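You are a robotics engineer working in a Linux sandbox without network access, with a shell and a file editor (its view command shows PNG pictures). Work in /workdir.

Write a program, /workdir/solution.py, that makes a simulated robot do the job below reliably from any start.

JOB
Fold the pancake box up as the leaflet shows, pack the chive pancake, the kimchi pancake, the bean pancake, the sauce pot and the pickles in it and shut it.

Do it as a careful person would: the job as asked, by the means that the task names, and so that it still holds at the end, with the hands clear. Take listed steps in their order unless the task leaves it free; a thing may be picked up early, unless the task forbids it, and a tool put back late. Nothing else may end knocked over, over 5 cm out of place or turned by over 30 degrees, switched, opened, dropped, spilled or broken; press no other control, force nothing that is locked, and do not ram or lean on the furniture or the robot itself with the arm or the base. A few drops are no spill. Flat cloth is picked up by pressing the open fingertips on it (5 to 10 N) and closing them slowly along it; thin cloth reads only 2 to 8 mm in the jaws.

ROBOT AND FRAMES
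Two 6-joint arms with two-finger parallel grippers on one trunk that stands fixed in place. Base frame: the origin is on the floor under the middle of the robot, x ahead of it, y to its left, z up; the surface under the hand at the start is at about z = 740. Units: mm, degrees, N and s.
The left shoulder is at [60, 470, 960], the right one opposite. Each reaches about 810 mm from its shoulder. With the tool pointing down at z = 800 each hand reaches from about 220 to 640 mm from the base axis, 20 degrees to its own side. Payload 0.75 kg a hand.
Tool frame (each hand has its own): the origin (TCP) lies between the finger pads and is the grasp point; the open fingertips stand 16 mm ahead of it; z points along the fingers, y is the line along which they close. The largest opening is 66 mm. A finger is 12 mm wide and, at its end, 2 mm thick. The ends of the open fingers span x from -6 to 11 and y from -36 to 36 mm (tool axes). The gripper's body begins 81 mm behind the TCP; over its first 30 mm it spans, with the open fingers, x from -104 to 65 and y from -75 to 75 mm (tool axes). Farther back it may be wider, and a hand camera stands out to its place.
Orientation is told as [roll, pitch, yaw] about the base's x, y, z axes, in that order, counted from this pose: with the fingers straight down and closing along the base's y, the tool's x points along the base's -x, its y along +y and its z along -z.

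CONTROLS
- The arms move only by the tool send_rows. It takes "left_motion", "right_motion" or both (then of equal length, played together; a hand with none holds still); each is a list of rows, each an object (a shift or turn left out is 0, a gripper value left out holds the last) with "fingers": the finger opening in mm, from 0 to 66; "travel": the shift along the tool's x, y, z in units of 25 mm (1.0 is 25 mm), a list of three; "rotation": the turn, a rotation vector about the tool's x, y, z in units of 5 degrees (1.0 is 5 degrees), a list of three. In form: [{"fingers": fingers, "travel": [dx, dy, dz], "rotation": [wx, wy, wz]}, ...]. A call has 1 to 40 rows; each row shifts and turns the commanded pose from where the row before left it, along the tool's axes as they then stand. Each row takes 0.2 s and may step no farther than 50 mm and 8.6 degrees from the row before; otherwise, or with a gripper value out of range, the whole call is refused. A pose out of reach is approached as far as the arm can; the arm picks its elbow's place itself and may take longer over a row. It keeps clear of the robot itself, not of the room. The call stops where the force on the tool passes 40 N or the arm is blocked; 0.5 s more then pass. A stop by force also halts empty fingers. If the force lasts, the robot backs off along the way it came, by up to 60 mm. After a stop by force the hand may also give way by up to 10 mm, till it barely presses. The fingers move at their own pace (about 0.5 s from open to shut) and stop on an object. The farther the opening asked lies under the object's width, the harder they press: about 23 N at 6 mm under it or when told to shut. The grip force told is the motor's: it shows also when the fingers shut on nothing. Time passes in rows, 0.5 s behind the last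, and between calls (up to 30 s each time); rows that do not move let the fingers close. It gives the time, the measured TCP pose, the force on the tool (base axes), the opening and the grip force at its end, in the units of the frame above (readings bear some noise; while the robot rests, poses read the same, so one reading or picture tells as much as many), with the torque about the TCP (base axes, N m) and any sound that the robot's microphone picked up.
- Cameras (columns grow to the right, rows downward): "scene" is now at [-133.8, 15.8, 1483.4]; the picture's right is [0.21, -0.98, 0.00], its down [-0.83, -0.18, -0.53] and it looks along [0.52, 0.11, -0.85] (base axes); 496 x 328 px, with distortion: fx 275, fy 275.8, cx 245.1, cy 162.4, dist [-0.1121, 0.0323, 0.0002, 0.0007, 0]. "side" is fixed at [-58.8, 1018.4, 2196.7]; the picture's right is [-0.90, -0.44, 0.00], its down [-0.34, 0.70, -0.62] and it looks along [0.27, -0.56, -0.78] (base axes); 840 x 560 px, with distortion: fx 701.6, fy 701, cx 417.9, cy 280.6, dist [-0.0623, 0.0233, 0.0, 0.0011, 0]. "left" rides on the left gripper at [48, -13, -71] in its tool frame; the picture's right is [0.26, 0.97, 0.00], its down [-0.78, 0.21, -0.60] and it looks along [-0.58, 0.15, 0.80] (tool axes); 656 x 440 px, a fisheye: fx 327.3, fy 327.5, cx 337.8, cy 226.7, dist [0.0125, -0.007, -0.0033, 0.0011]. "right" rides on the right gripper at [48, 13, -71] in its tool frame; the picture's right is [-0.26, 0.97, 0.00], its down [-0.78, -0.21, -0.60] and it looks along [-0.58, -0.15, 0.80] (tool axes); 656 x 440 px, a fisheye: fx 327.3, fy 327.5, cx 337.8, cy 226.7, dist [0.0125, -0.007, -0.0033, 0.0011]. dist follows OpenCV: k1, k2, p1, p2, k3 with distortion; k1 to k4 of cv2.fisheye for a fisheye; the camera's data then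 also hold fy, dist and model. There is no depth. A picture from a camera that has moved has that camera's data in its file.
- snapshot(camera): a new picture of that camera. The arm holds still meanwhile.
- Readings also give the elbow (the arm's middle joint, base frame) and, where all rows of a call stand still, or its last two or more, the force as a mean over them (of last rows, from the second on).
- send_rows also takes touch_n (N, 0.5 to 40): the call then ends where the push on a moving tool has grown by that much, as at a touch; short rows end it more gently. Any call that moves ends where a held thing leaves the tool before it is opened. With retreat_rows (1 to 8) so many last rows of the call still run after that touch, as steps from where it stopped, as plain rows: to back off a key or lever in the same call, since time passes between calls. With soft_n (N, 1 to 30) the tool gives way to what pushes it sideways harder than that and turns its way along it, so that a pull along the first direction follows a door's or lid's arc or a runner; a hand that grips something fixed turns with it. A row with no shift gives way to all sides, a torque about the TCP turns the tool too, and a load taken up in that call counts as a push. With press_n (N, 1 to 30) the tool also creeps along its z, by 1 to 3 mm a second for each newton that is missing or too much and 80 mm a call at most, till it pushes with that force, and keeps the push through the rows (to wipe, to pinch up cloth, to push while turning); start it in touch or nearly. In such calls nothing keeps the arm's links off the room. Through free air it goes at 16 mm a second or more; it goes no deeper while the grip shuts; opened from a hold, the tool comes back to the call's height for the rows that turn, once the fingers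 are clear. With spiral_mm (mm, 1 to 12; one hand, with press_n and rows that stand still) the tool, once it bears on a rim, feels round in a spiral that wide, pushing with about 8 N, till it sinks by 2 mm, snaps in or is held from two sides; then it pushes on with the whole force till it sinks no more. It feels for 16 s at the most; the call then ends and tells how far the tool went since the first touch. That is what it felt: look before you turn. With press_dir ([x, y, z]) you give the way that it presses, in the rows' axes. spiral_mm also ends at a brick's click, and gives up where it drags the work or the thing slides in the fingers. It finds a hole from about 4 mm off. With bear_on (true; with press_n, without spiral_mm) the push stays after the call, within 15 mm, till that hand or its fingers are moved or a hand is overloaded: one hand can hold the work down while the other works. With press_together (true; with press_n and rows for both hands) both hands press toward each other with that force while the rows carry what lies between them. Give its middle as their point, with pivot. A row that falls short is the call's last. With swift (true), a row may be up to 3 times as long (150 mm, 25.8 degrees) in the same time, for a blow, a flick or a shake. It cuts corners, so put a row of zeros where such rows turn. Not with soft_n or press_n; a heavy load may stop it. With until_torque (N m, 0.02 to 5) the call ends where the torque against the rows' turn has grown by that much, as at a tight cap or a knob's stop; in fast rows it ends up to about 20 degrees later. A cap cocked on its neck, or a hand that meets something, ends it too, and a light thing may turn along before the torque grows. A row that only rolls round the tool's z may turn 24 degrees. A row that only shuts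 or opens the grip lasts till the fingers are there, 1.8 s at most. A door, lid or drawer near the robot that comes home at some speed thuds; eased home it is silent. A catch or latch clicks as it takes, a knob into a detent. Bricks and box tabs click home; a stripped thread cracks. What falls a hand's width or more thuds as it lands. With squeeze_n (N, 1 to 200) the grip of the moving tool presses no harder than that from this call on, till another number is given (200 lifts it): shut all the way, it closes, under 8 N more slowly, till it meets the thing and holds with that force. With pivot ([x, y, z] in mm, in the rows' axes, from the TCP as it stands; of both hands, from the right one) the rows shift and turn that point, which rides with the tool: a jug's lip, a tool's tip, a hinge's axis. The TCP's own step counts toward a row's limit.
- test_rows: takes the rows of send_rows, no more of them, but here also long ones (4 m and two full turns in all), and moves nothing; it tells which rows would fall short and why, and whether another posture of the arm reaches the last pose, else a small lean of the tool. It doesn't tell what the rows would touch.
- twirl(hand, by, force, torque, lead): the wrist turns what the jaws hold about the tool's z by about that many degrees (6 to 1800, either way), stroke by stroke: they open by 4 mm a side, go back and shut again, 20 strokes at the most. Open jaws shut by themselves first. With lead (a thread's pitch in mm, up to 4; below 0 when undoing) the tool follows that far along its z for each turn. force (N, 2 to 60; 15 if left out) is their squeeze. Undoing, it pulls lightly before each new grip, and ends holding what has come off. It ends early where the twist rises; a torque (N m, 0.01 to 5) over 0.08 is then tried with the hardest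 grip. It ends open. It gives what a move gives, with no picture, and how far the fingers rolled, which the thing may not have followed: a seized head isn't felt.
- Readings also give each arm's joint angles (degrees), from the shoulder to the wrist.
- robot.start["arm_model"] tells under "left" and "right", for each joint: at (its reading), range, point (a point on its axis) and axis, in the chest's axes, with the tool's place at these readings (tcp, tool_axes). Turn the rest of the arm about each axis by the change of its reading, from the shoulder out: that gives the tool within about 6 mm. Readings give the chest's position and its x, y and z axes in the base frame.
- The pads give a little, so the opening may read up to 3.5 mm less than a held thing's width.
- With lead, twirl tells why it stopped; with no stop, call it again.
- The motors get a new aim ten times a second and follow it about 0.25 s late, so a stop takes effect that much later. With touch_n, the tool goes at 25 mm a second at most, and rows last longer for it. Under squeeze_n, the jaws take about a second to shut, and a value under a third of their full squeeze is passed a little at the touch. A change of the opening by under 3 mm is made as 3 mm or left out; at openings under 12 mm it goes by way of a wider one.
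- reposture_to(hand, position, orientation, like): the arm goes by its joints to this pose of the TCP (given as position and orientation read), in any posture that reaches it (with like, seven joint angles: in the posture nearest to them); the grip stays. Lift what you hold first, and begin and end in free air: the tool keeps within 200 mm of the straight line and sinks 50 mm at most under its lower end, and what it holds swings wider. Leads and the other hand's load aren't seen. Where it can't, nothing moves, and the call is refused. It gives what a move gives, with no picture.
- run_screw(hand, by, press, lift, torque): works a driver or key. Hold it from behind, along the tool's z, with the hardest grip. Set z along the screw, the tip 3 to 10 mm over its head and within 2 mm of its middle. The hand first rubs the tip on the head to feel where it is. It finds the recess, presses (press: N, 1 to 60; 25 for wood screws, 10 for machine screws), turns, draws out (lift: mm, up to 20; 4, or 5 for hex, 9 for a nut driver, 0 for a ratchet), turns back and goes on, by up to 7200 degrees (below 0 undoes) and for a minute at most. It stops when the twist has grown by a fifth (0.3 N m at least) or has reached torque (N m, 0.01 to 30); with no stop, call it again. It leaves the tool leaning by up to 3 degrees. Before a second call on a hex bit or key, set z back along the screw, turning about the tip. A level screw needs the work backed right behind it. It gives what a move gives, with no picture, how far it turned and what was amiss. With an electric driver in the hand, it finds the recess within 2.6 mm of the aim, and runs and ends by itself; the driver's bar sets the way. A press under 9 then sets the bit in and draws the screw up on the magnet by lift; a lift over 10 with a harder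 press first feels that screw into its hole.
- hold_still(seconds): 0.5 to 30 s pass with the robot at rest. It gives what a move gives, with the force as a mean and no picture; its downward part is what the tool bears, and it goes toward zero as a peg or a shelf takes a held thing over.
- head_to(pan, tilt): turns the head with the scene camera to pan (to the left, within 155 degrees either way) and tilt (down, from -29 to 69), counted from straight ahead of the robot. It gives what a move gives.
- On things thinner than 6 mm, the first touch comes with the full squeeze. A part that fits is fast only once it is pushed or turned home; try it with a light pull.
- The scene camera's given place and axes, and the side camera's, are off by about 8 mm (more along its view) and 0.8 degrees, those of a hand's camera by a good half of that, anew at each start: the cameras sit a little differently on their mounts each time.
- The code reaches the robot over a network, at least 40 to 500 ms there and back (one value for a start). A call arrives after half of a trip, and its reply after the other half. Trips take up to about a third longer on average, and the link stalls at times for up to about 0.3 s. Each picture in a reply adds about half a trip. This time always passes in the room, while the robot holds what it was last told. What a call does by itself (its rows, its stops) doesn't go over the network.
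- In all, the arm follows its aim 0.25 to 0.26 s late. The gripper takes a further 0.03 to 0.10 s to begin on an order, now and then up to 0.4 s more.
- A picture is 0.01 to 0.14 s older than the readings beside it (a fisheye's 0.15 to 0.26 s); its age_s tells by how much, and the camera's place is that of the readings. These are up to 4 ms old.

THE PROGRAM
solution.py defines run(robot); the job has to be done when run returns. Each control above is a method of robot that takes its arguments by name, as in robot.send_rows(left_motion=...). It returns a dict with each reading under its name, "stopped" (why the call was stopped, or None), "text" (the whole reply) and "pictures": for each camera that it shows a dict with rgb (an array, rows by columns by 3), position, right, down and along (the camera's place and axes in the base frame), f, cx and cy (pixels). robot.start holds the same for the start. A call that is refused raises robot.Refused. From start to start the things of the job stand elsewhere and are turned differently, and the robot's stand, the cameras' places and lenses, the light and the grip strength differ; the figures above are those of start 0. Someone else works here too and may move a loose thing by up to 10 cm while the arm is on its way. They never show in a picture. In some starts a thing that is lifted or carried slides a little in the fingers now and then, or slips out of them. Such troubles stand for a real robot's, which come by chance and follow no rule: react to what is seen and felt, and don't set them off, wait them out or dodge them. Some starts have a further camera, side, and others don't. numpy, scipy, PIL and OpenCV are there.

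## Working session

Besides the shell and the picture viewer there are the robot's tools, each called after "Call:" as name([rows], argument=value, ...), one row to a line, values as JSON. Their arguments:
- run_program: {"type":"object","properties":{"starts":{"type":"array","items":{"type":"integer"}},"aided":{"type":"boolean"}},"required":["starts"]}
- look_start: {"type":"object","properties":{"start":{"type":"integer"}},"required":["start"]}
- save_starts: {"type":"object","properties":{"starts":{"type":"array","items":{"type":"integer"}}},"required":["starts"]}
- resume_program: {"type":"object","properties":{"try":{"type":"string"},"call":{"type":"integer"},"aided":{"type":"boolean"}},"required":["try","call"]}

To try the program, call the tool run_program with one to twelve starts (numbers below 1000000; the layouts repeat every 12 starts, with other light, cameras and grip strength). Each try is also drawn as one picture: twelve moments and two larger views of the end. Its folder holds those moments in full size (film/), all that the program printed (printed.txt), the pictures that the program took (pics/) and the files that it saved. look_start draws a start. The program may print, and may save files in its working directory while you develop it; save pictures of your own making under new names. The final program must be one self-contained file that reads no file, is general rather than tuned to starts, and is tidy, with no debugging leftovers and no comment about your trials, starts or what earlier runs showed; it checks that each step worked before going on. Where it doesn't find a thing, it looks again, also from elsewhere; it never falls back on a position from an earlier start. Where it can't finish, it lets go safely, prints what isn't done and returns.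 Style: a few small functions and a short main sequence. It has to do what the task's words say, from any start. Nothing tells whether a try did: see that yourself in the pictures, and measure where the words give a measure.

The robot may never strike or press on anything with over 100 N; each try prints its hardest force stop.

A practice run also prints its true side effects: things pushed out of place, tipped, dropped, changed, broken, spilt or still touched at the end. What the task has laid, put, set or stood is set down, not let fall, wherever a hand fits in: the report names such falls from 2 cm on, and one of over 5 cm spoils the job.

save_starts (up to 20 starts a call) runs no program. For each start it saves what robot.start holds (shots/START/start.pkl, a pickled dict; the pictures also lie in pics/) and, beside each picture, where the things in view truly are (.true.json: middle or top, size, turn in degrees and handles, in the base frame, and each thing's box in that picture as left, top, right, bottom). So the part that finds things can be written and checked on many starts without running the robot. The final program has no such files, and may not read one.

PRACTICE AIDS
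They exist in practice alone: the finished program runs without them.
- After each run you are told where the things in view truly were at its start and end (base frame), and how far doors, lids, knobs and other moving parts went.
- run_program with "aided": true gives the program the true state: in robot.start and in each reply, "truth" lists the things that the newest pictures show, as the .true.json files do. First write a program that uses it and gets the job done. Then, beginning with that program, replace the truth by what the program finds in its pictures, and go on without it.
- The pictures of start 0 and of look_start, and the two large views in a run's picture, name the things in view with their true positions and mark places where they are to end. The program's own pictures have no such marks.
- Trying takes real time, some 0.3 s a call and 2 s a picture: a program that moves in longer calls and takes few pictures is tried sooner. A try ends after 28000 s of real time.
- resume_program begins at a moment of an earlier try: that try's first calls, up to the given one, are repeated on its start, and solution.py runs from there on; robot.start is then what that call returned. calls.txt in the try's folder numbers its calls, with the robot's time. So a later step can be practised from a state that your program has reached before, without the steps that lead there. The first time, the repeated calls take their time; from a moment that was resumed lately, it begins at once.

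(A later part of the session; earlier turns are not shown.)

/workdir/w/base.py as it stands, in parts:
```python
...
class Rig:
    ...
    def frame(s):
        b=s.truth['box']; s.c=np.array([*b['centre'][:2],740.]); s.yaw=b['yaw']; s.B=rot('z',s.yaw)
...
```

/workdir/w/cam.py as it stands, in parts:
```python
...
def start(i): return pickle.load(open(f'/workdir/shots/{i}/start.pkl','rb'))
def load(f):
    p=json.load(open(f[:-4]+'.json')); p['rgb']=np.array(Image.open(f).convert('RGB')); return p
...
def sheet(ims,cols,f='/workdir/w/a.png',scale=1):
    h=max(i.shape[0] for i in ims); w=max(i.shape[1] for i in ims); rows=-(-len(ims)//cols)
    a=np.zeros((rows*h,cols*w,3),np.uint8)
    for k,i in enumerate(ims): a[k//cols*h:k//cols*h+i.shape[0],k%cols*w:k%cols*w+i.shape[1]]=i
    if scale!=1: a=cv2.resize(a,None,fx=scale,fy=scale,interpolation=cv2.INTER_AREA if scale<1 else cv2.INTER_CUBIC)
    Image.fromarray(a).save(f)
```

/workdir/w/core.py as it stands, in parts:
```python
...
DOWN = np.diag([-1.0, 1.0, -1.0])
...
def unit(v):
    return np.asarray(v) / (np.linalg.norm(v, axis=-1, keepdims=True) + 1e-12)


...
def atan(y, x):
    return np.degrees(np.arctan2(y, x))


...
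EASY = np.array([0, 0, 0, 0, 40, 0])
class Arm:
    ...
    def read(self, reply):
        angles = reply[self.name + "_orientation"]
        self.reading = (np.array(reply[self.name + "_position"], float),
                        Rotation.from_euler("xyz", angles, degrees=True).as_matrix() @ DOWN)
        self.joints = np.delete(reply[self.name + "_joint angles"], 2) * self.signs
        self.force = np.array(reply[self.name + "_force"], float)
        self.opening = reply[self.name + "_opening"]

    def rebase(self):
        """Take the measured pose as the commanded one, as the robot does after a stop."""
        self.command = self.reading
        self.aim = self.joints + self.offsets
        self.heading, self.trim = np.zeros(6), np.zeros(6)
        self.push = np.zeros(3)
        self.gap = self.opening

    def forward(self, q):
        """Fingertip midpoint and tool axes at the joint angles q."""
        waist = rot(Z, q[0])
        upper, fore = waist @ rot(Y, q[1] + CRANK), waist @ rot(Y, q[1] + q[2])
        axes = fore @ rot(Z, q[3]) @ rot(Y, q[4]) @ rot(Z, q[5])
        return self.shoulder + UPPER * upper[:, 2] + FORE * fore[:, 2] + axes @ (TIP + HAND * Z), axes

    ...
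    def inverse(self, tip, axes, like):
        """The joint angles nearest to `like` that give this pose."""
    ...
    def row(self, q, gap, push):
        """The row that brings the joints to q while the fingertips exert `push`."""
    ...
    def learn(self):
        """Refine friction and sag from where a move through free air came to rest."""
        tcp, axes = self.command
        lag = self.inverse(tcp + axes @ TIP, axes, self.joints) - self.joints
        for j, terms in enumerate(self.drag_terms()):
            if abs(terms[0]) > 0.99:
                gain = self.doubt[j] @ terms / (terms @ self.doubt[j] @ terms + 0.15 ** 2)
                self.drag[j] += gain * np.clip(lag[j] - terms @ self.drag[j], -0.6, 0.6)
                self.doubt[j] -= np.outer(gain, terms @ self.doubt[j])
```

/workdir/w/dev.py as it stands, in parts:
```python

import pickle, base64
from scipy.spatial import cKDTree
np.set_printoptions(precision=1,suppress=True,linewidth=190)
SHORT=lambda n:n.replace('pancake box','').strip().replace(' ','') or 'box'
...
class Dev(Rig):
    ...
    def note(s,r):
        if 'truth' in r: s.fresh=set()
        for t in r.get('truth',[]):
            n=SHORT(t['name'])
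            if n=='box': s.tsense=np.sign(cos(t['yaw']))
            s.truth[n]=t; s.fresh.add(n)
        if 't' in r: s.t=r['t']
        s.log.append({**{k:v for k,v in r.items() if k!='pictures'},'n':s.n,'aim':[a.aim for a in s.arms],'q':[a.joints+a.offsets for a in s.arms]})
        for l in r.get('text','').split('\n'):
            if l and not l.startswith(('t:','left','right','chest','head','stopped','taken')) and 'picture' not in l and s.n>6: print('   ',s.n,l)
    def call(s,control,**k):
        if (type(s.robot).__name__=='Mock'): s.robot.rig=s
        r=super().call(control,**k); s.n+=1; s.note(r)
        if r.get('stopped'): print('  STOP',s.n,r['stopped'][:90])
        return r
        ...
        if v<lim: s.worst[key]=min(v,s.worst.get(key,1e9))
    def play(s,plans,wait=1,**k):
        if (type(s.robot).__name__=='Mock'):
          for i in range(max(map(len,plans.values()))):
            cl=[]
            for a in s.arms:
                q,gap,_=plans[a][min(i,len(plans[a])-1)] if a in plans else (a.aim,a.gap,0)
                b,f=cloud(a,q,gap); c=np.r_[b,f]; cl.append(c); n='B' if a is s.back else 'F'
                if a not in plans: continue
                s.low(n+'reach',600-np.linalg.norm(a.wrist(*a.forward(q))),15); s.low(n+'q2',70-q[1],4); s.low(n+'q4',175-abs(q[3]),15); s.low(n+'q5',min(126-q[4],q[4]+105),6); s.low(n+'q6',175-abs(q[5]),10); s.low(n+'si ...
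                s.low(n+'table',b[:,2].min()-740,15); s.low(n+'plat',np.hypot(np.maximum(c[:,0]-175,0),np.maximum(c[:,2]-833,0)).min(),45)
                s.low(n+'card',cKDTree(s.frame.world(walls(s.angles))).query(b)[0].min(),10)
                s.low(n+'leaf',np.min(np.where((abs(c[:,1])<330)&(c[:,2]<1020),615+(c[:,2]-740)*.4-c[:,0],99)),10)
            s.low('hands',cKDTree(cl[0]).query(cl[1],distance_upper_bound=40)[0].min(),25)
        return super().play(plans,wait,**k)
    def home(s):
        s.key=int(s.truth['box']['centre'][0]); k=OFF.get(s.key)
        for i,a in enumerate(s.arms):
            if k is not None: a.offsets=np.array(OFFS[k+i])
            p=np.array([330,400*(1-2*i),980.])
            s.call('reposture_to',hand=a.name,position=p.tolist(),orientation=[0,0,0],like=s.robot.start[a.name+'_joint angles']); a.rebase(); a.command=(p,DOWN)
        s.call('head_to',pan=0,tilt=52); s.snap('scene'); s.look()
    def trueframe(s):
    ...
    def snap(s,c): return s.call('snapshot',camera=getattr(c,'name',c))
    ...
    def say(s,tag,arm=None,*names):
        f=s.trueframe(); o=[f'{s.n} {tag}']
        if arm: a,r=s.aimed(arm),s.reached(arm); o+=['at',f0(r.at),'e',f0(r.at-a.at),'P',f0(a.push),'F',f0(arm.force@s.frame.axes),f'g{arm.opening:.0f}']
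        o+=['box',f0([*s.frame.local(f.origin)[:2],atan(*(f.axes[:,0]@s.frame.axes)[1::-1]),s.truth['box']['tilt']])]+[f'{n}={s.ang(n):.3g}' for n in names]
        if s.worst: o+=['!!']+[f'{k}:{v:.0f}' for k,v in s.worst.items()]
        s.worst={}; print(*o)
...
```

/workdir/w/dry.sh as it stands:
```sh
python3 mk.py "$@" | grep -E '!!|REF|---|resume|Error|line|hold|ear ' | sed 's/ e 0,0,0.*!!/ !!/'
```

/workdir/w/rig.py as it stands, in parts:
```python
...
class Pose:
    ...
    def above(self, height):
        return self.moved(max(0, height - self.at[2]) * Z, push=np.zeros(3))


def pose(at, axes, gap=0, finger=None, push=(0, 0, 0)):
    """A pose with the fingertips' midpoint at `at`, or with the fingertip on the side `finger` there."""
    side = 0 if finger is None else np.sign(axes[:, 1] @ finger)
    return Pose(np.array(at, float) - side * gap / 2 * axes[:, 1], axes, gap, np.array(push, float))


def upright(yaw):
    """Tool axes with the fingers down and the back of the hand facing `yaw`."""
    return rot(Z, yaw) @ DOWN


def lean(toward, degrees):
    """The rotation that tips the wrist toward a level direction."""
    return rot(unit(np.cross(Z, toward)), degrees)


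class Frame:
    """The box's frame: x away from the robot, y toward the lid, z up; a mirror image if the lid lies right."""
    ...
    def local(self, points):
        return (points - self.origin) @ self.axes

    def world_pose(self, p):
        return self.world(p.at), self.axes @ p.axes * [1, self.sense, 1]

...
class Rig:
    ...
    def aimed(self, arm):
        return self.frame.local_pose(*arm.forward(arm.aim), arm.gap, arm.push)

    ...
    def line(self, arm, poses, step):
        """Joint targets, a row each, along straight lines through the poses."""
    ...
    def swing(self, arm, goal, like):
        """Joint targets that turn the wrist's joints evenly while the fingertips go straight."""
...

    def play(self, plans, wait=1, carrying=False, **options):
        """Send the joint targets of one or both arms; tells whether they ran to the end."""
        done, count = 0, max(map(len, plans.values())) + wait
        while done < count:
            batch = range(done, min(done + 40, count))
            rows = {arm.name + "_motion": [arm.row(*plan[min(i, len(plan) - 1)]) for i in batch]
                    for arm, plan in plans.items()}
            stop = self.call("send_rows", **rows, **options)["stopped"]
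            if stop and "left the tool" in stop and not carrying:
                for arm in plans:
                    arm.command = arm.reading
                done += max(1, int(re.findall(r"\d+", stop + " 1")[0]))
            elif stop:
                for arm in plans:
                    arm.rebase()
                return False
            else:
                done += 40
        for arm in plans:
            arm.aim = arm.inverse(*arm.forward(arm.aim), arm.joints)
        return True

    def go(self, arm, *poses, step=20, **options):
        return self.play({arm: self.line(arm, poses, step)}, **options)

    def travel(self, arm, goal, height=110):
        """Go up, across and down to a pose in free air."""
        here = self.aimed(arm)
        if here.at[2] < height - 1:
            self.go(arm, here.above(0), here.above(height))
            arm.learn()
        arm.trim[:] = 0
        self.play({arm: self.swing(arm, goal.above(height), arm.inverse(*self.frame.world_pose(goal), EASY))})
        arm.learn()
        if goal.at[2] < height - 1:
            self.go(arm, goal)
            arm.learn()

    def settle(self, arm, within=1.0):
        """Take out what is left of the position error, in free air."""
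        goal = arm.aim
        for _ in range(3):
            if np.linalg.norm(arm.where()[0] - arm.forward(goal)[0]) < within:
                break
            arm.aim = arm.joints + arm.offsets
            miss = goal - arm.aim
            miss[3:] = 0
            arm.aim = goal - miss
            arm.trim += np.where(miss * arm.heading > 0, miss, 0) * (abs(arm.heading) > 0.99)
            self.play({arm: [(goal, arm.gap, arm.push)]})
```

View /workdir/w/a.png

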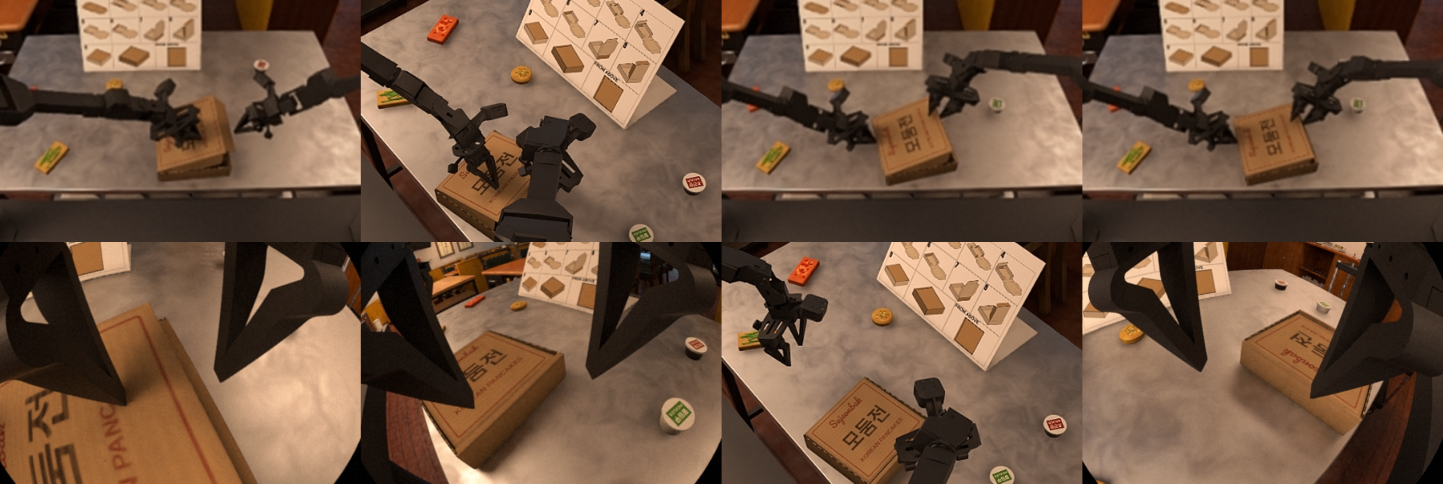

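```bash
cd /workdir/w && cp s2.py s2_closing_ok.py; cat fit1.py fit2.py fit4.py; python3 - <<'E'
import pickle
L=pickle.load(open('../runs/035_start7/log.pkl','rb'))
print([r['stopped'] for r in L if r.get('stopped')][:1])
E
```

```text
from fit0 import *
from base import pose,ik,rot
HALF=np.array([(0,-197),(36,-197),(38,-200),(72,-200),(74,-197),(95.5,-197),(98.5,-151.5),(105,-152.4),(137.7,-152.4),(147.7,-131.5),(147.7,-93.3),(149.7,-93.3),(149.7,93.3),(147.7,93.3),(147.7,129),(137.7,149),(105,149),(105,153),(115.2,159.8),(125.2,172.8),(137,194.5),(137,305.5),(97,321.5),(97,328),(92.4,328),(80.5,368),(0,368)])
SEG=[i for i in range(len(HALF)-1) if np.linalg.norm(HALF[i+1]-HALF[i])>14]
def samples(half=HALF):
    P=[];N=[];T=[];I=[]
    for sg in(1,-1):
        for i in SEG:
            a,b=half[i],half[i+1];L=np.linalg.norm(b-a);t=(b-a)/L
            for s in np.linspace(4,L-4,max(2,int(L/7))):
                if i==15 and s>20: continue
                P.append([*((a+t*s)*[sg,1]),3]);N.append([t[1]*sg,-t[0],0]);T.append([t[0]*sg,t[1],0]);I.append((i,s/L))
    return map(np.array,(P,N,T,I))
def edges(q,P,N,T,w,img):
    uv=proj(q,P); t=proj(q,P+T)-uv; t/=np.linalg.norm(t,axis=1)[:,None]; n=t[:,::-1]*[1,-1]
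    n*=np.sign(((proj(q,P+N)-uv)*n).sum(1))[:,None]
    s=np.arange(-w-5,w+5.01,.5); pr=0
    for k in(-2,-1,0,1,2):
        m=(uv[:,None]+k*t[:,None]+s[None,:,None]*n[:,None]).astype(np.float32)
        pr=pr+cv2.remap(img,m[...,0],m[...,1],cv2.INTER_LINEAR)/5
    a,b=pr[:,:-20],pr[:,20:]
    ca,cb=np.log(a[...,0]/(a[...,2]+1)+.01),np.log(b[...,0]/(b[...,2]+1)+.01)
    d=pr[:,8:-12]-pr[:,12:-8]
    sc=(d[...,0]-np.exp(cb)*d[...,2])/(a[...,0]+1)
    good=(ca-cb>.2)&(a[...,0]>85)&(b[...,0]>70)&(b[...,2]>50)
    k=np.clip((sc*good).argmax(1),1,sc.shape[1]-2); i=np.arange(len(P))
    l,m,r=sc[i,k-1],sc[i,k],sc[i,k+1]
    ok=good[i,k]&(m>.05)&(m>=l)&(m>=r)
    off=s[10:-10][k]+.25*(r-l)/np.maximum(2*m-l-r,1e-6)
    return ok,uv+off[:,None]*n,n
def fit(p,half=HALF,x=np.zeros(6),ws=(35,20,10,5,3)):
    img=p['rgb'].astype(np.float32); P,N,T,I=samples(half)
    for w in ws:
        ok,uv,n=edges(moved(p,x),P,N,T,w,img)
        f=lambda x:np.r_[((proj(moved(p,x),P[ok])-uv[ok])*n[ok]).sum(1),x/[30,30,30,10,10,10]*w/3]
        r=least_squares(f,x,loss='cauchy',f_scale=w/5); x=r.x
    q=moved(p,x); sd=np.sqrt(np.diag(np.linalg.inv(r.jac.T@r.jac)))*.5
    res=((onz(q,uv[ok],3)-P[ok])*N[ok]).sum(1)
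    v=q['position']-P[ok]; facing=(v*N[ok]).sum(1)/v[:,2]
    return q,x,sd,ok.sum(),np.median(abs(f(x))),np.c_[I[ok],res,facing]
if __name__=='__main__':
    out=[]
    for st in(0,6,7):
        L=pickle.load(open(f'../runs/005_start{st}/log.pkl','rb')); b=L[0]['truth'][0]; c=np.array([*b['centre'][:2],740.])
        for r in L[1:]:
            for h,p in r['pictures'].items():
                if h!='scene':
                    p=inbox(p,c,b['yaw']); q,x,sd,n,m,res=fit(p); out.append(dict(st=st,h=h,p=p,q=q,x=x,sd=sd,n=n,m=m,res=res,r={k:v for k,v in r.items() if k!='pictures'},c=c,yaw=b['yaw']))
    half=HALF.copy()
    for it in range(1):
        R=np.vstack([o['res'] for o in out if o['m']<.6 and o['n']>80])
        for i in SEG:
            r=R[R[:,0]==i]; A=np.c_[1-r[:,1],r[:,1],np.maximum(r[:,3],0)]
            x=least_squares(lambda x:A@x-r[:,2],np.zeros(3),loss='cauchy',f_scale=.5).x
            print(half[i],half[i+1],len(r),x)
    print([(int(o['n']),round(float(o['m']),2)) for o in out[::4]])
    pickle.dump(out,open('cal.pkl','wb'))
from fit0 import *
from fing import intool
def lines(m,o):
    P=[];T=[];N=[]
    x0,x1,z,xa,xc,yc,y0,ya,yt=m
    for sg in(1,-1):
        for a,b,n,k in(((x0,y0,z),(xa,ya,-44),(-1,0,0),14),((x0,y0,z),(x1,y0,z),(0,0,1),8),((x1,yt,z),(xc,yc,-44),(1,.3,.3),14)):
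            a=np.array(a);b=np.array(b)
            for s in np.linspace(.15 if k==8 else .05,.85 if k==8 else .75,k): P.append((a+(b-a)*s+[0,o/2,0])*[1,sg,1]);T.append((b-a)*[1,sg,1]/50);N.append(np.array(n)*[1,sg,1])
    return map(np.array,(P,T,N))
def fedges(q,m,o,w):
    P,T,N=lines(m,o); img=q['rgb'][...,0].astype(np.float32)
    uv=proj(q,P); t=proj(q,P+T)-uv; t/=np.linalg.norm(t,axis=1)[:,None]; n=t[:,::-1]*[1,-1]
    n*=np.sign(((proj(q,P+N*.3)-uv)*n).sum(1))[:,None]
    s=np.arange(-w-4,w+4.01,.5); pr=0
    for k in(-1,0,1):
        mm=(uv[:,None]+k*t[:,None]+s[None,:,None]*n[:,None]).astype(np.float32); pr=pr+cv2.remap(img,mm[...,0],mm[...,1],cv2.INTER_LINEAR)/3
    sc=(pr[:,10:-6]-pr[:,6:-10]); good=(pr[:,:-16]<70)&(pr[:,16:]>85)
    k=np.clip((sc*good).argmax(1),1,sc.shape[1]-2); i=np.arange(len(P)); l,c,r=sc[i,k-1],sc[i,k],sc[i,k+1]
    off=s[8:-8][k]+.25*np.clip((r-l)/np.maximum(2*c-l-r,1e-6),-1,1)
    return good[i,k]&(c>10),uv+off[:,None]*n,n
def res(q,m,o,x,e):
    ok,uv,n=e; P,_,_=lines(m,o); return ((proj(moved(q,x),P)-uv)*n).sum(1)[ok]
def one(q,m,o):
    x=np.zeros(6)
    for w in(30,15,8,4):
        e=fedges(moved(q,x),m,o,w); x=least_squares(lambda x:np.r_[res(q,m,o,x,e),x/[3,3,3,.3,.3,.3]*w/12],x,loss='cauchy',f_scale=w/4).x
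    return x,e

if __name__=='__main__':
    from scipy.sparse import lil_matrix
    m=np.array([-1.2,8.6,17.6,-11.5,24.8,16,0,1,2]); Q=[]
    for i in range(12):
        s=start(i)
        for h in('left','right'):
            q=intool(s['pictures'][h],s,h); Q.append((q,65.9,len(Q)))
    D='../runs/003_start0/pics/'
    L=pickle.load(open('../runs/003_start0/log.pkl','rb')); print(sorted({r.get('right_opening',0) for r in L}))
    o=[r['right_opening'] for r in L if 20<r.get('right_opening',0)<40][0]
    for n,o,k in(('037_right',o,1),('026_right',0,1),('022_left',0,0)): Q.append(({**Q[k][0],'rgb':load(D+n+'.png')['rgb']},o,k))
    X=np.array([one(q,m,o)[0] for q,o,k in Q[:24]])
    for it in range(3):
        E=[fedges(moved(q,X[k]),m,o,8) for q,o,k in Q]
        parts=lambda v:[np.r_[res(q,v[:9],o,v[9+6*k:15+6*k],e)/.3,v[9+6*k:15+6*k]/[3,3,3,.3,.3,.3]] for (q,o,k),e in zip(Q,E)]
        v=np.r_[m,X.ravel()]; ps=parts(v); S=lil_matrix((sum(map(len,ps)),len(v))); a=0
        for p,(q,o,k) in zip(ps,Q): S[a:a+len(p),:9]=1; S[a:a+len(p),9+6*k:15+6*k]=1; a+=len(p)
        from scipy.optimize._numdiff import approx_derivative as ad
        f=lambda v:np.concatenate(parts(v))
        v=least_squares(f,v,jac=lambda v:ad(f,v,method='2-point',sparsity=S).toarray(),loss='soft_l1',f_scale=2,max_nfev=25).x; m=v[:9]; X=v[9:].reshape(-1,6); print(m.round(2).tolist(),np.median(abs(f(v)))*.3,[np.median(abs(p)).round(2) for p in parts(v)[-3:]])
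    X=v[9:].reshape(12,12); print(X[[0,6,7]]); print(X.mean(0),X.std(0)); np.save('he.npy',X)
from fit3 import *
np.set_printoptions(precision=2)
def jac(h,q):
    A=rot('z',q[0]); U=A@rot('y',q[1]+11.3); F=A@rot('y',q[1]+q[2]); G=F@rot('z',q[3]); R=G@rot('y',q[4])@rot('z',q[5])
    e=SH[h]+305.9*U[:,2]; w=e+300*F[:,2]; p=w+199.7*R[:,2]
    ax=np.array([[0,0,1],A[:,1],A[:,1],F[:,2],G[:,1],R[:,2]]); pt=np.array([SH[h],SH[h],e,w,w,w])
    J=np.r_[np.cross(ax,p-pt).T*np.pi/180,ax.T]
    ms=[(1,.8,SH[h]+210*U[:,2]),(2,.75,e+170*F[:,2]),(4,.85,w+85*R[:,2]-12*R[:,0])]
    tau=np.array([sum(m*np.cross(c-pt[j],[0,0,-9.81e-3])@ax[j] for k,m,c in ms if k>=min(j,4)) for j in range(6)])
    return J,tau,R
if __name__=='__main__':
  keys=[(st,h) for st in(0,6,7) for h in('left','right')]; DD={k:data(*k) for k in keys}
  for mode in ('off','off grav','off grav tool','off grav tool play','off grav tool fric','tool lin','tool sin1','tool sin2','tool sin3','tool sin4','tool xyz'):
    A=[];b=[];Wt=[]
    for n,k in enumerate(keys):
        for p,R,pr,Rr,q,e,sd in DD[k]:
            J,tau,_=jac(k[1],q); cols=[]
            def own(M): return [M*(i==n) for i in range(6)]
            if 'grav' in mode: cols+=[(J*tau)[:,1:]]
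            if 'play' in mode: cols+=[(J*np.tanh(tau/.05))[:,3:]]
            if 'fric' in mode: cols+=[J*e]
            cols+=own(J)
            if 'lin' in mode: cols+=own(J*(q-np.mean([d[4] for d in DD[k]],0))/60)
            if 'sin' in mode: n_=int(mode[-1]); cols+=own(J*np.sin(np.radians(q)*n_)*.2)+own(J*np.cos(np.radians(q)*n_)*.2)
            if 'xyz' in mode: cols+=own(np.kron(np.eye(6),(pr-[420,0,880])/300))
            if 'tool' in mode: cols+=own(np.r_[Rr,0*Rr])+own(np.r_[0*Rr,Rr]*.2)
            if 'base' in mode: cols+=own(np.c_[np.eye(6)[:,:3],np.r_[np.cross(np.eye(3),pr-SH[k[1]]).T*np.pi/180,np.eye(3)][:,:2]])
            if 'len' in mode:
                Az=rot('z',q[0]); cols+=own(np.r_[np.c_[(Az@rot('y',q[1]+11.3))[:,2],(Az@rot('y',q[1]+q[2]))[:,2]],np.zeros((3,2))])
            M=np.zeros((6,3));M[0,0]=M[1,1]=.3;M[:3,2]=np.cross([0,0,1],pr-[430,0,0])*np.pi/180*.3;M[5,2]=.3
            cols+=[M*(i==n//2) for i in range(3)]
            A.append(np.hstack(cols)); b.append(np.r_[p-pr,Rot.from_matrix(R@Rr.T).as_rotvec(degrees=True)]); Wt.append(1/np.hypot(sd,[.3,.3,.3,.1,.1,.1]))
    A=np.vstack(A);b=np.hstack(b);Wt=np.hstack(Wt)
    x=np.linalg.solve((A*Wt[:,None]**2).T@A+np.eye(A.shape[1])/9,A.T@(b*Wt**2)); r=(b-A@x).reshape(-1,6)
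    print(mode,r.std(0),abs(r).max(0),x[:11])
    if 0: print(np.c_[x[5:41].reshape(6,6),x[41:59].reshape(6,3)])
['stopped in row 9 (left hand): the held thing left the tool; the commanded pose is now the measured one']
```

Call:
save_starts(starts=[12,13,14,15,16,17,18,19,20,21,22,23,24,25,26,27,28,29,30,31])

```text
shots/12: start.pkl, pics/000_scene.true.json, pics/000_right.true.json, pics/000_left.true.json, pics/000_side.true.json
shots/13: start.pkl, pics/000_scene.true.json, pics/000_right.true.json, pics/000_left.true.json, pics/000_side.true.json
shots/14: start.pkl, pics/000_scene.true.json, pics/000_right.true.json, pics/000_left.true.json, pics/000_side.true.json
shots/15: start.pkl, pics/000_scene.true.json, pics/000_right.true.json, pics/000_left.true.json, pics/000_side.true.json
shots/16: start.pkl, pics/000_scene.true.json, pics/000_right.true.json, pics/000_left.true.json, pics/000_side.true.json
shots/17: start.pkl, pics/000_scene.true.json, pics/000_right.true.json, pics/000_left.true.json, pics/000_side.true.json
shots/18: start.pkl, pics/000_scene.true.json, pics/000_right.true.json, pics/000_left.true.json, pics/000_side.true.json
shots/19: start.pkl, pics/000_scene.true.json, pics/000_right.true.json, pics/000_left.true.json, pics/000_side.true.json
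shots/20: start.pkl, pics/000_scene.true.json, pics/000_right.true.json, pics/000_left.true.json, pics/000_side.true.json
shots/21: start.pkl, pics/000_scene.true.json, pics/000_right.true.json, pics/000_left.true.json, pics/000_side.true.json
shots/22: start.pkl, pics/000_scene.true.json, pics/000_right.true.json, pics/000_left.true.json, pics/000_side.true.json
shots/23: start.pkl, pics/000_scene.true.json, pics/000_right.true.json, pics/000_left.true.json, pics/000_side.true.json
shots/24: start.pkl, pics/000_scene.true.json, pics/000_right.true.json, pics/000_left.true.json, pics/000_side.true.json
shots/25: start.pkl, pics/000_scene.true.json, pics/000_right.true.json, pics/000_left.true.json, pics/000_side.true.json
shots/26: start.pkl, pics/000_scene.true.json, pics/000_right.true.json, pics/000_left.true.json, pics/000_side.true.json
shots/27: start.pkl, pics/000_scene.true.json, pics/000_right.true.json, pics/000_left.true.json, pics/000_side.true.json
shots/28: start.pkl, pics/000_scene.true.json, pics/000_right.true.json, pics/000_left.true.json, pics/000_side.true.json
shots/29: start.pkl, pics/000_scene.true.json, pics/000_right.true.json, pics/000_left.true.json, pics/000_side.true.json
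shots/30: start.pkl, pics/000_scene.true.json, pics/000_right.true.json, pics/000_left.true.json, pics/000_side.true.json
shots/31: start.pkl, pics/000_scene.true.json, pics/000_right.true.json, pics/000_left.true.json, pics/000_side.true.json
```

```bash
cd /workdir/w && cat fit0.py | head -30; cat e4.py 2>/dev/null | head -5; sed -n '/^def run/,$p' ../runs/005_start0/solution.py | head -30; python3 - <<'E'
from cam import *
sheet([start(i)['pictures']['scene']['rgb'][30:230,70:430] for i in range(2,32)],5,scale=.85)
print([ (i,json.load(open(f'../shots/{i}/pics/000_scene.true.json'))['things'][0]['centre'][:2]) for i in (0,12,24,7,19,31)])
print(np.load('left_mount.npy').round(4).tolist(),np.load('right_mount.npy').round(4).tolist())
s=start(12); print(s.keys(), {k:v for k,v in s['pictures']['left'].items() if k!='rgb'})
E
```

```text
from cam import *
from scipy.spatial.transform import Rotation as Rot
from scipy.optimize import least_squares
from scipy.ndimage import map_coordinates, gaussian_filter1d
def inbox(p,c,yaw):
    R=Rot.from_euler('z',yaw,degrees=True).as_matrix(); q=dict(p)
    q['position']=(np.array(p['position'])-c)@R
    for k in('right','down','along'): q[k]=np.array(p[k])@R
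    return q
def moved(p,x):
    R=Rot.from_rotvec(x[3:],degrees=True).as_matrix(); q=dict(p); q['position']=p['position']+x[:3]
    for k in('right','down','along'): q[k]=R@p[k]
    return q
CR=[((s*101.5,-90),(s*101.5,90)) for s in(1,-1)]+[((s*97,155),(s*97,320)) for s in(1,-1)]+[((-90,y),(90,y)) for y in(-96.5,96.5,144.7,328,-148)]+[((s*108,y),(s*143,y)) for s in(1,-1) for y in(-93.3,93.3)]
def fit(p):
    g=cv2.GaussianBlur(p['rgb'][...,0].astype(np.float32),(0,0),1)
    P=[];N=[];T=[]
    for a,b in CR:
        a=np.array(a);b=np.array(b);L=np.linalg.norm(b-a);t=(b-a)/L
        for s in np.arange(4,L,8): P.append([*(a+t*s),3]);N.append([-t[1],t[0],0]);T.append([*t,0])
    P,N,T=map(np.array,(P,N,T)); x=np.zeros(6)
    for w in(22,14,8,4,3):
        q=moved(p,x); s=np.arange(-w-6,w+6.01,.25)
        pr=0
        for k in np.arange(-4,4.1,1):
            uv=proj(q,(P[:,None]+k*T[:,None]+s[None,:,None]*N[:,None]))
            pr=pr+map_coordinates(g,uv.T[::-1],order=1).reshape(len(P),-1)/9
        pr=np.log(gaussian_filter1d(pr,3,axis=1)+1)
        l,m,r=pr[:,:-48],pr[:,24:-24],pr[:,48:]
        sc=(l+r)/2-m-abs(l-r); sc[(m<4.3)|(sc>0.3)]=0
def main(g):
    g.frame(); g.home(); W=g.W; Y=g.yaw; g.c+=[-1.6,-.7,0]
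    RR=aim(45,0,120); N=('Rside','Rfrontear','Rbackear')
    def hand(L,o,x=88,z=3.5):
        R=aim(Y+180,L,Y-270); return (W(x,-40,z)-R[:,1]*o/2*np.sign(R[:,1]@g.B@[-1,0,0]),R)
def run(robot):
    g=Rig(robot)
    try: main(g)
    finally: g.save()
def main(g):
    g.frame(); rng=np.random.default_rng(int(g.c[0]))
    park={'left':(np.array([330,470,980.]),aim(0,0,0),66),'right':(np.array([330,-470,980.]),aim(0,0,0),66)}
    g.robot.head_to(pan=0,tilt=52)
    g.go(left=[park['left']],right=[park['right']]); g.snap('scene')
    for h,sg in(('left',1),('right',-1)):
        n=0; last=np.array([0,0,0.]); lt=park[h][0]
        while n<20:
            t=np.array([rng.uniform(280,560),sg*rng.uniform(-100,300),rng.uniform(800,980)])
            v=np.array([*rng.uniform(-35,35,2),-sg*45+rng.uniform(-130,130)])
            f=lambda v:aim(np.degrees(np.arctan2(v[1],v[0])),np.hypot(*v[:2]),v[2])
            R=f(v); way=[(lt+(t-lt)*s,f(last+(v-last)*s)) for s in np.linspace(0,1,7)[1:]]
            qs=[ik(h,a-b@TIP,b) for a,b in way]
            if any(d>590 or not 20<q[4]<120 or abs(q[5])>165 or q[1]>66 for d,q in qs): continue
            if max((a+b@[-104,0,-130])[0] for a,b in way)>650: continue
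            cam=t+R@[48,0,-87]; d=R@[-.35,0,.93]; hit=(cam+d*(740-cam[2])/d[2]-g.c)@g.B
            if d[2]>-.6 or abs(hit[0])>90 or not -150<hit[1]<320: continue
            g.go(**{h:way},step=45); g.snap(h); n+=1; last=v; lt=t
        g.go(**{h:[(lt+(park[h][0]-lt)*s,f(last*(1-s))) for s in np.linspace(0,1,7)[1:]]})
[(0, [394.0, 90.0]), (12, [394.0, 90.0]), (24, [394.0, 90.0]), (7, [477.0, -37.0]), (19, [477.0, -37.0]), (31, [477.0, -37.0])]
[48.2567, -12.9666, -72.2669, 0.2569, 0.9664, 0.0002, -0.7756, 0.2063, -0.5965, -0.5765, 0.1531, 0.8026] [48.9546, 12.9704, -69.6133, -0.2555, 0.9668, 0.0002, -0.776, -0.205, -0.5965, -0.5767, -0.1526, 0.8026]
dict_keys(['stopped', 'text', 't', 'left_position', 'left_orientation', 'left_force', 'left_moment', 'left_opening', 'left_grip_force', 'left_joint angles', 'left_elbow', 'right_position', 'right_orientation', 'right_force', 'right_moment', 'right_opening', 'right_grip_force', 'right_joint angles', 'right_elbow', 'chest position', 'chest axes', 'head pan, tilt', 'pictures', 'arm_model']) {'position': array([ 319. ,  233.3, 1130.3]), 'right': array([-0.3,  1. ,  0. ]), 'down': array([0.8, 0.2, 0.6]), 'along': array([ 0.6,  0.2, -0.8]), 'f': 327.3, 'cx': 337.8, 'cy': 226.7, 'fy': 327.5, 'dist': array([ 0., -0., -0.,  0.]), 'model': 'fisheye', 'age_s': 0.212}
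```

View /workdir/w/a.png

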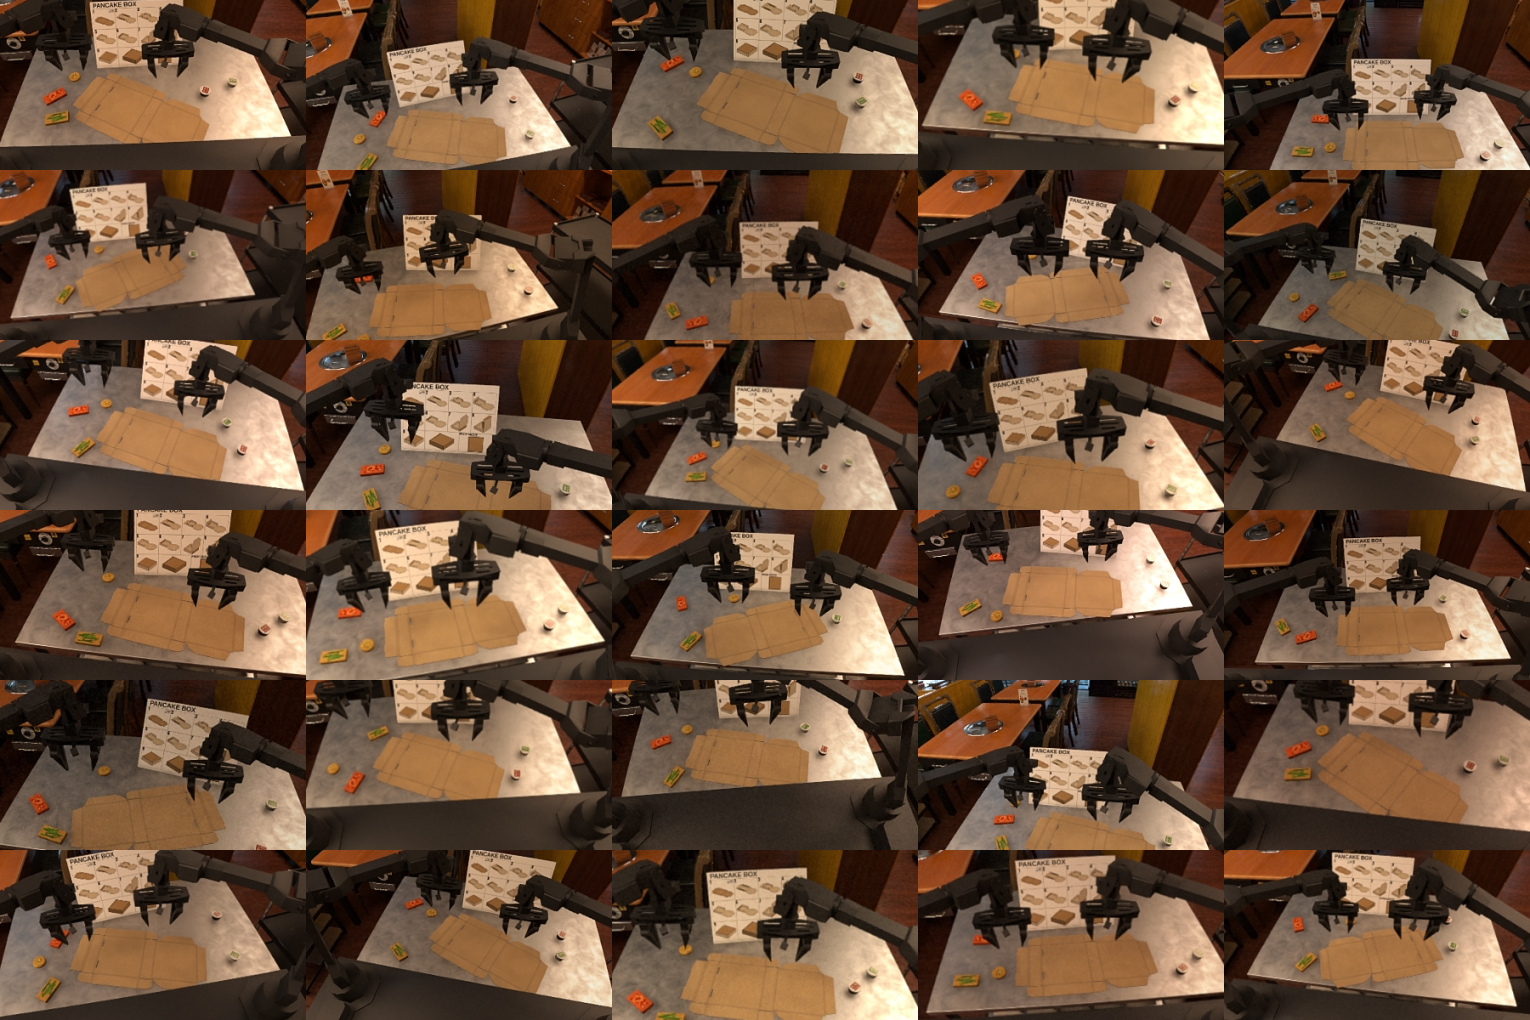

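```bash
cd /workdir/w && ls ../runs/026_start7/pics/*.png ../runs/030_start7/pics/*.png | xargs -n1 basename | tr '\n' ' '; python3 - <<'E'
from cam import *
import glob
a=sorted(glob.glob('../runs/026_start7/pics/*right.png'))[1:3]+sorted(glob.glob('../runs/035_start7/pics/*left.png'))[-1:]
b=sorted(glob.glob('../runs/026_start7/pics/*scene.png'))[-1]
sheet([load(f)['rgb'][::-1,::-1] for f in a]+[cv2.resize(load(b)['rgb'][110:220,150:314],None,fx=4,fy=4,interpolation=cv2.INTER_CUBIC)],2)
E
```

```text
016_scene.png 046_scene.png 112_right.png 153_right.png 173_side.png 176_left.png 179_left.png 182_left.png 187_left.png 188_right.png 190_right.png 219_side.png 223_scene.png 
```

View /workdir/w/a.png

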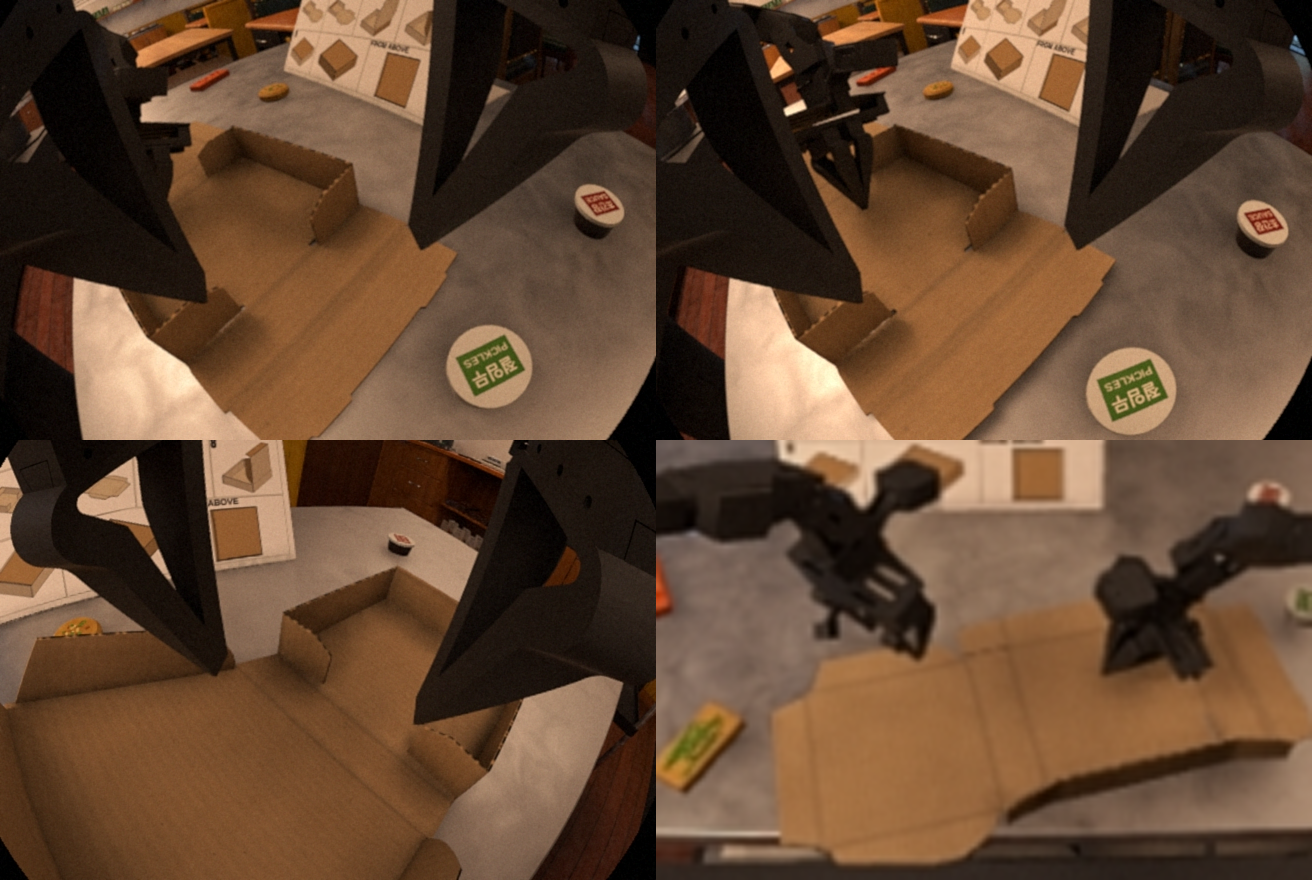

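```bash
cd /workdir/w
cp rig.py rig_old.py; python3 - <<'E'
s=open('rig.py').read()
a=s.index('    def play('); b=s.index('    def settle(')
new='''    def play(self, plans, wait=1, carrying=False, **options):
        """Send joint targets; an arm without any keeps its own. Tells whether they ran to the end."""
        plans = {arm: plans.get(arm, [(arm.aim, arm.gap, arm.push)]) for arm in self.arms}
        done, count = 0, max(map(len, plans.values())) + wait
        while done < count:
            batch = range(done, min(done + 40, count))
            rows = {arm.name + "_motion": [arm.row(*plan[min(i, len(plan) - 1)]) for i in batch]
                    for arm, plan in plans.items()}
            stop = self.call("send_rows", **rows, **options)["stopped"]
            if not stop:
                done += 40
            elif "left the tool" in stop and not carrying:
                done += max(1, int(re.findall(r"\\d+", stop + " 1")[0]))
                for arm in self.arms:
                    arm.command, arm.unsure = arm.reading, True
            else:
                for arm in self.arms:
                    arm.rebase()
                return False
        for arm in self.arms:
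            arm.aim = arm.inverse(*arm.forward(arm.aim), arm.joints)
        return True

    def go(self, arm, *poses, step=20, **options):
        return self.play({arm: self.line(arm, poses, step)}, **options)

    def reposture(self, arm, tcp, axes, like):
        """Command a pose outright, so that the commanded pose is known again."""
        angles = Rotation.from_matrix(axes @ DOWN).as_euler("xyz", degrees=True)
        self.call("reposture_to", hand=arm.name, position=list(map(float, tcp)), orientation=angles.tolist(),
                  like=np.insert(like * arm.signs, 2, 0).tolist())
        arm.command, arm.unsure = (np.array(tcp, float), axes), False

    def travel(self, goals, height=110):
        """Take one or both arms up, across and down to poses in free air."""
        def leg(plans):
            if plans:
                self.play(plans)
                for moved in plans:
                    moved.learn()
        here = {arm: self.aimed(arm) for arm in goals}
        leg({arm: self.line(arm, [p.above(0), p.above(height)], 25) for arm, p in here.items() if p.at[2] < height - 1})
        for arm in goals:
            arm.trim[:] = 0
            if arm.unsure:
                self.reposture(arm, *arm.command, arm.joints)
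        leg({arm: self.swing(arm, p.above(height), arm.inverse(*self.frame.world_pose(p), EASY))
             for arm, p in goals.items()})
        leg({arm: self.line(arm, [p], 20) for arm, p in goals.items() if p.at[2] < height - 1})

'''
open('rig.py','w').write(s[:a]+new+s[b:])
s=open('core.py').read()
s=s.replace("        self.command = self.reading\n","        self.command, self.unsure = self.reading, True\n")
s=s.replace('''        tcp, axes = self.command
        lag =''','''        if self.unsure:
            return
        tcp, axes = self.command
        lag =''')
open('core.py','w').write(s)
s=open('dev.py').read()
a=s.index("            p=np.array([330"); b=s.index("        s.call('head_to'")
s=s[:a]+"            s.reposture(a,[300,520*(1-2*i),1060],DOWN,a.joints); a.aim=a.joints+a.offsets\n"+s[b:]
s=s.replace("if k!='pictures'},'n'","if k!='pictures' or KEEP},'n'").replace("import pickle, base64\n","import pickle, base64\nKEEP=globals().get('KEEP',False)\n")
open('dev.py','w').write(s)
E
cat > d1.py <<'E'

KEEP = True
def tilted(sy, inward, slant, yaw):
    return lean(X, inward) @ lean(sy * Y, slant) @ upright(-sy * yaw)

VIEWS = [(-60, 150, 90, 0, 10, 45), (-70, 120, 70, -15, 25, 0), (0, 140, 70, -10, 35, 90), (30, 200, 110, 10, 20, 120),
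         (-80, 230, 140, 15, 0, 60), (-70, 130, 120, 20, 40, 20), (-40, 250, 180, 10, 45, 70), (-100, 130, 170, -10, 15, -30)]

def views(g):
    g.frame = Frame([400, 0], Y)
    for x, y, z, *t in VIEWS:
        g.travel({a: pose([x, s * y, z], tilted(s, *t), 66) for a, s in zip(g.arms, (1, -1))}, 0)
        for a in g.arms: g.snap(a)
        if g.worst: g.say('view')

def items(g):
    T = {SHORT(t['name']): t for r in g.log for t in r.get('truth', [])}
    for pair in (('chivepancake', 'saucepot'), ('kimchipancake', 'pickles'), ('beanpancake',)):
        goals = {}
        for a, n in zip(g.arms, pair):
            if n not in T: continue
            c = np.array(T[n]['centre']); d = (c - a.shoulder) * [1, 1, 0]; r = np.linalg.norm(d) - 35
            goals[a] = pose(g.frame.local(c - 35 * unit(d)) * [1, 1, 0] + 100 * Z, lean(-d, max(5, (r - 545) / 3.6)) @ upright(atan(d[1], d[0])), 66)
        if goals: g.travel(goals, 100)
        for a in goals: g.snap(a)
        if g.worst: g.say('item')

STEPS = [views, items]
E
sh dry.sh d1.py dry=0,7,8; python3 - <<'E'
import json,numpy as np
for i in range(12):
    T={t['name']:t for j in (i,i+12) for c in('scene','side') for t in json.load(open(f'../shots/{j}/pics/000_{c}.true.json'))['things']}
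    o=[]
    for n in('chive pancake','kimchi pancake','bean pancake','sauce pot','pickles'):
        c=T[n]['centre']; d=np.array(c[:2])-[60,470*np.sign(c[1])]; o.append(f"{np.hypot(*d):.0f}"+(f"/{(T[n]['yaw']-np.degrees(np.arctan2(d[1],d[0]))+90)%180-90:.0f}" if T[n]['size'][0]>60 else ''))
    print(i,*o)
E
```

```text
--- start 0
--- start 7
31 item box 76,-37,20,0 !! Fleaf:-21
34 item box 76,-37,20,0 !! Fleaf:-7
--- start 8
34 item box 32,35,-11,0 !! Bleaf:-15
36 item box 32,35,-11,0 !! Bleaf:1
0 270/-6 446/-66 536 340 497
1 293/51 426/-70 551 292 416
2 303/-59 409/-45 537 440 451
3 292/0 537/-8 399 507 258
4 255/66 580/-46 549 511 388
5 297/-56 318/61 601 374 436
6 334/-71 550/-76 420 304 394
7 305/-10 521/24 627 676 497
8 319/-49 655/-79 320 333 503
9 386/41 356/-44 621 323 570
10 260/-88 387/38 627 297 480
11 562/-51 276/-11 352 314 402
```

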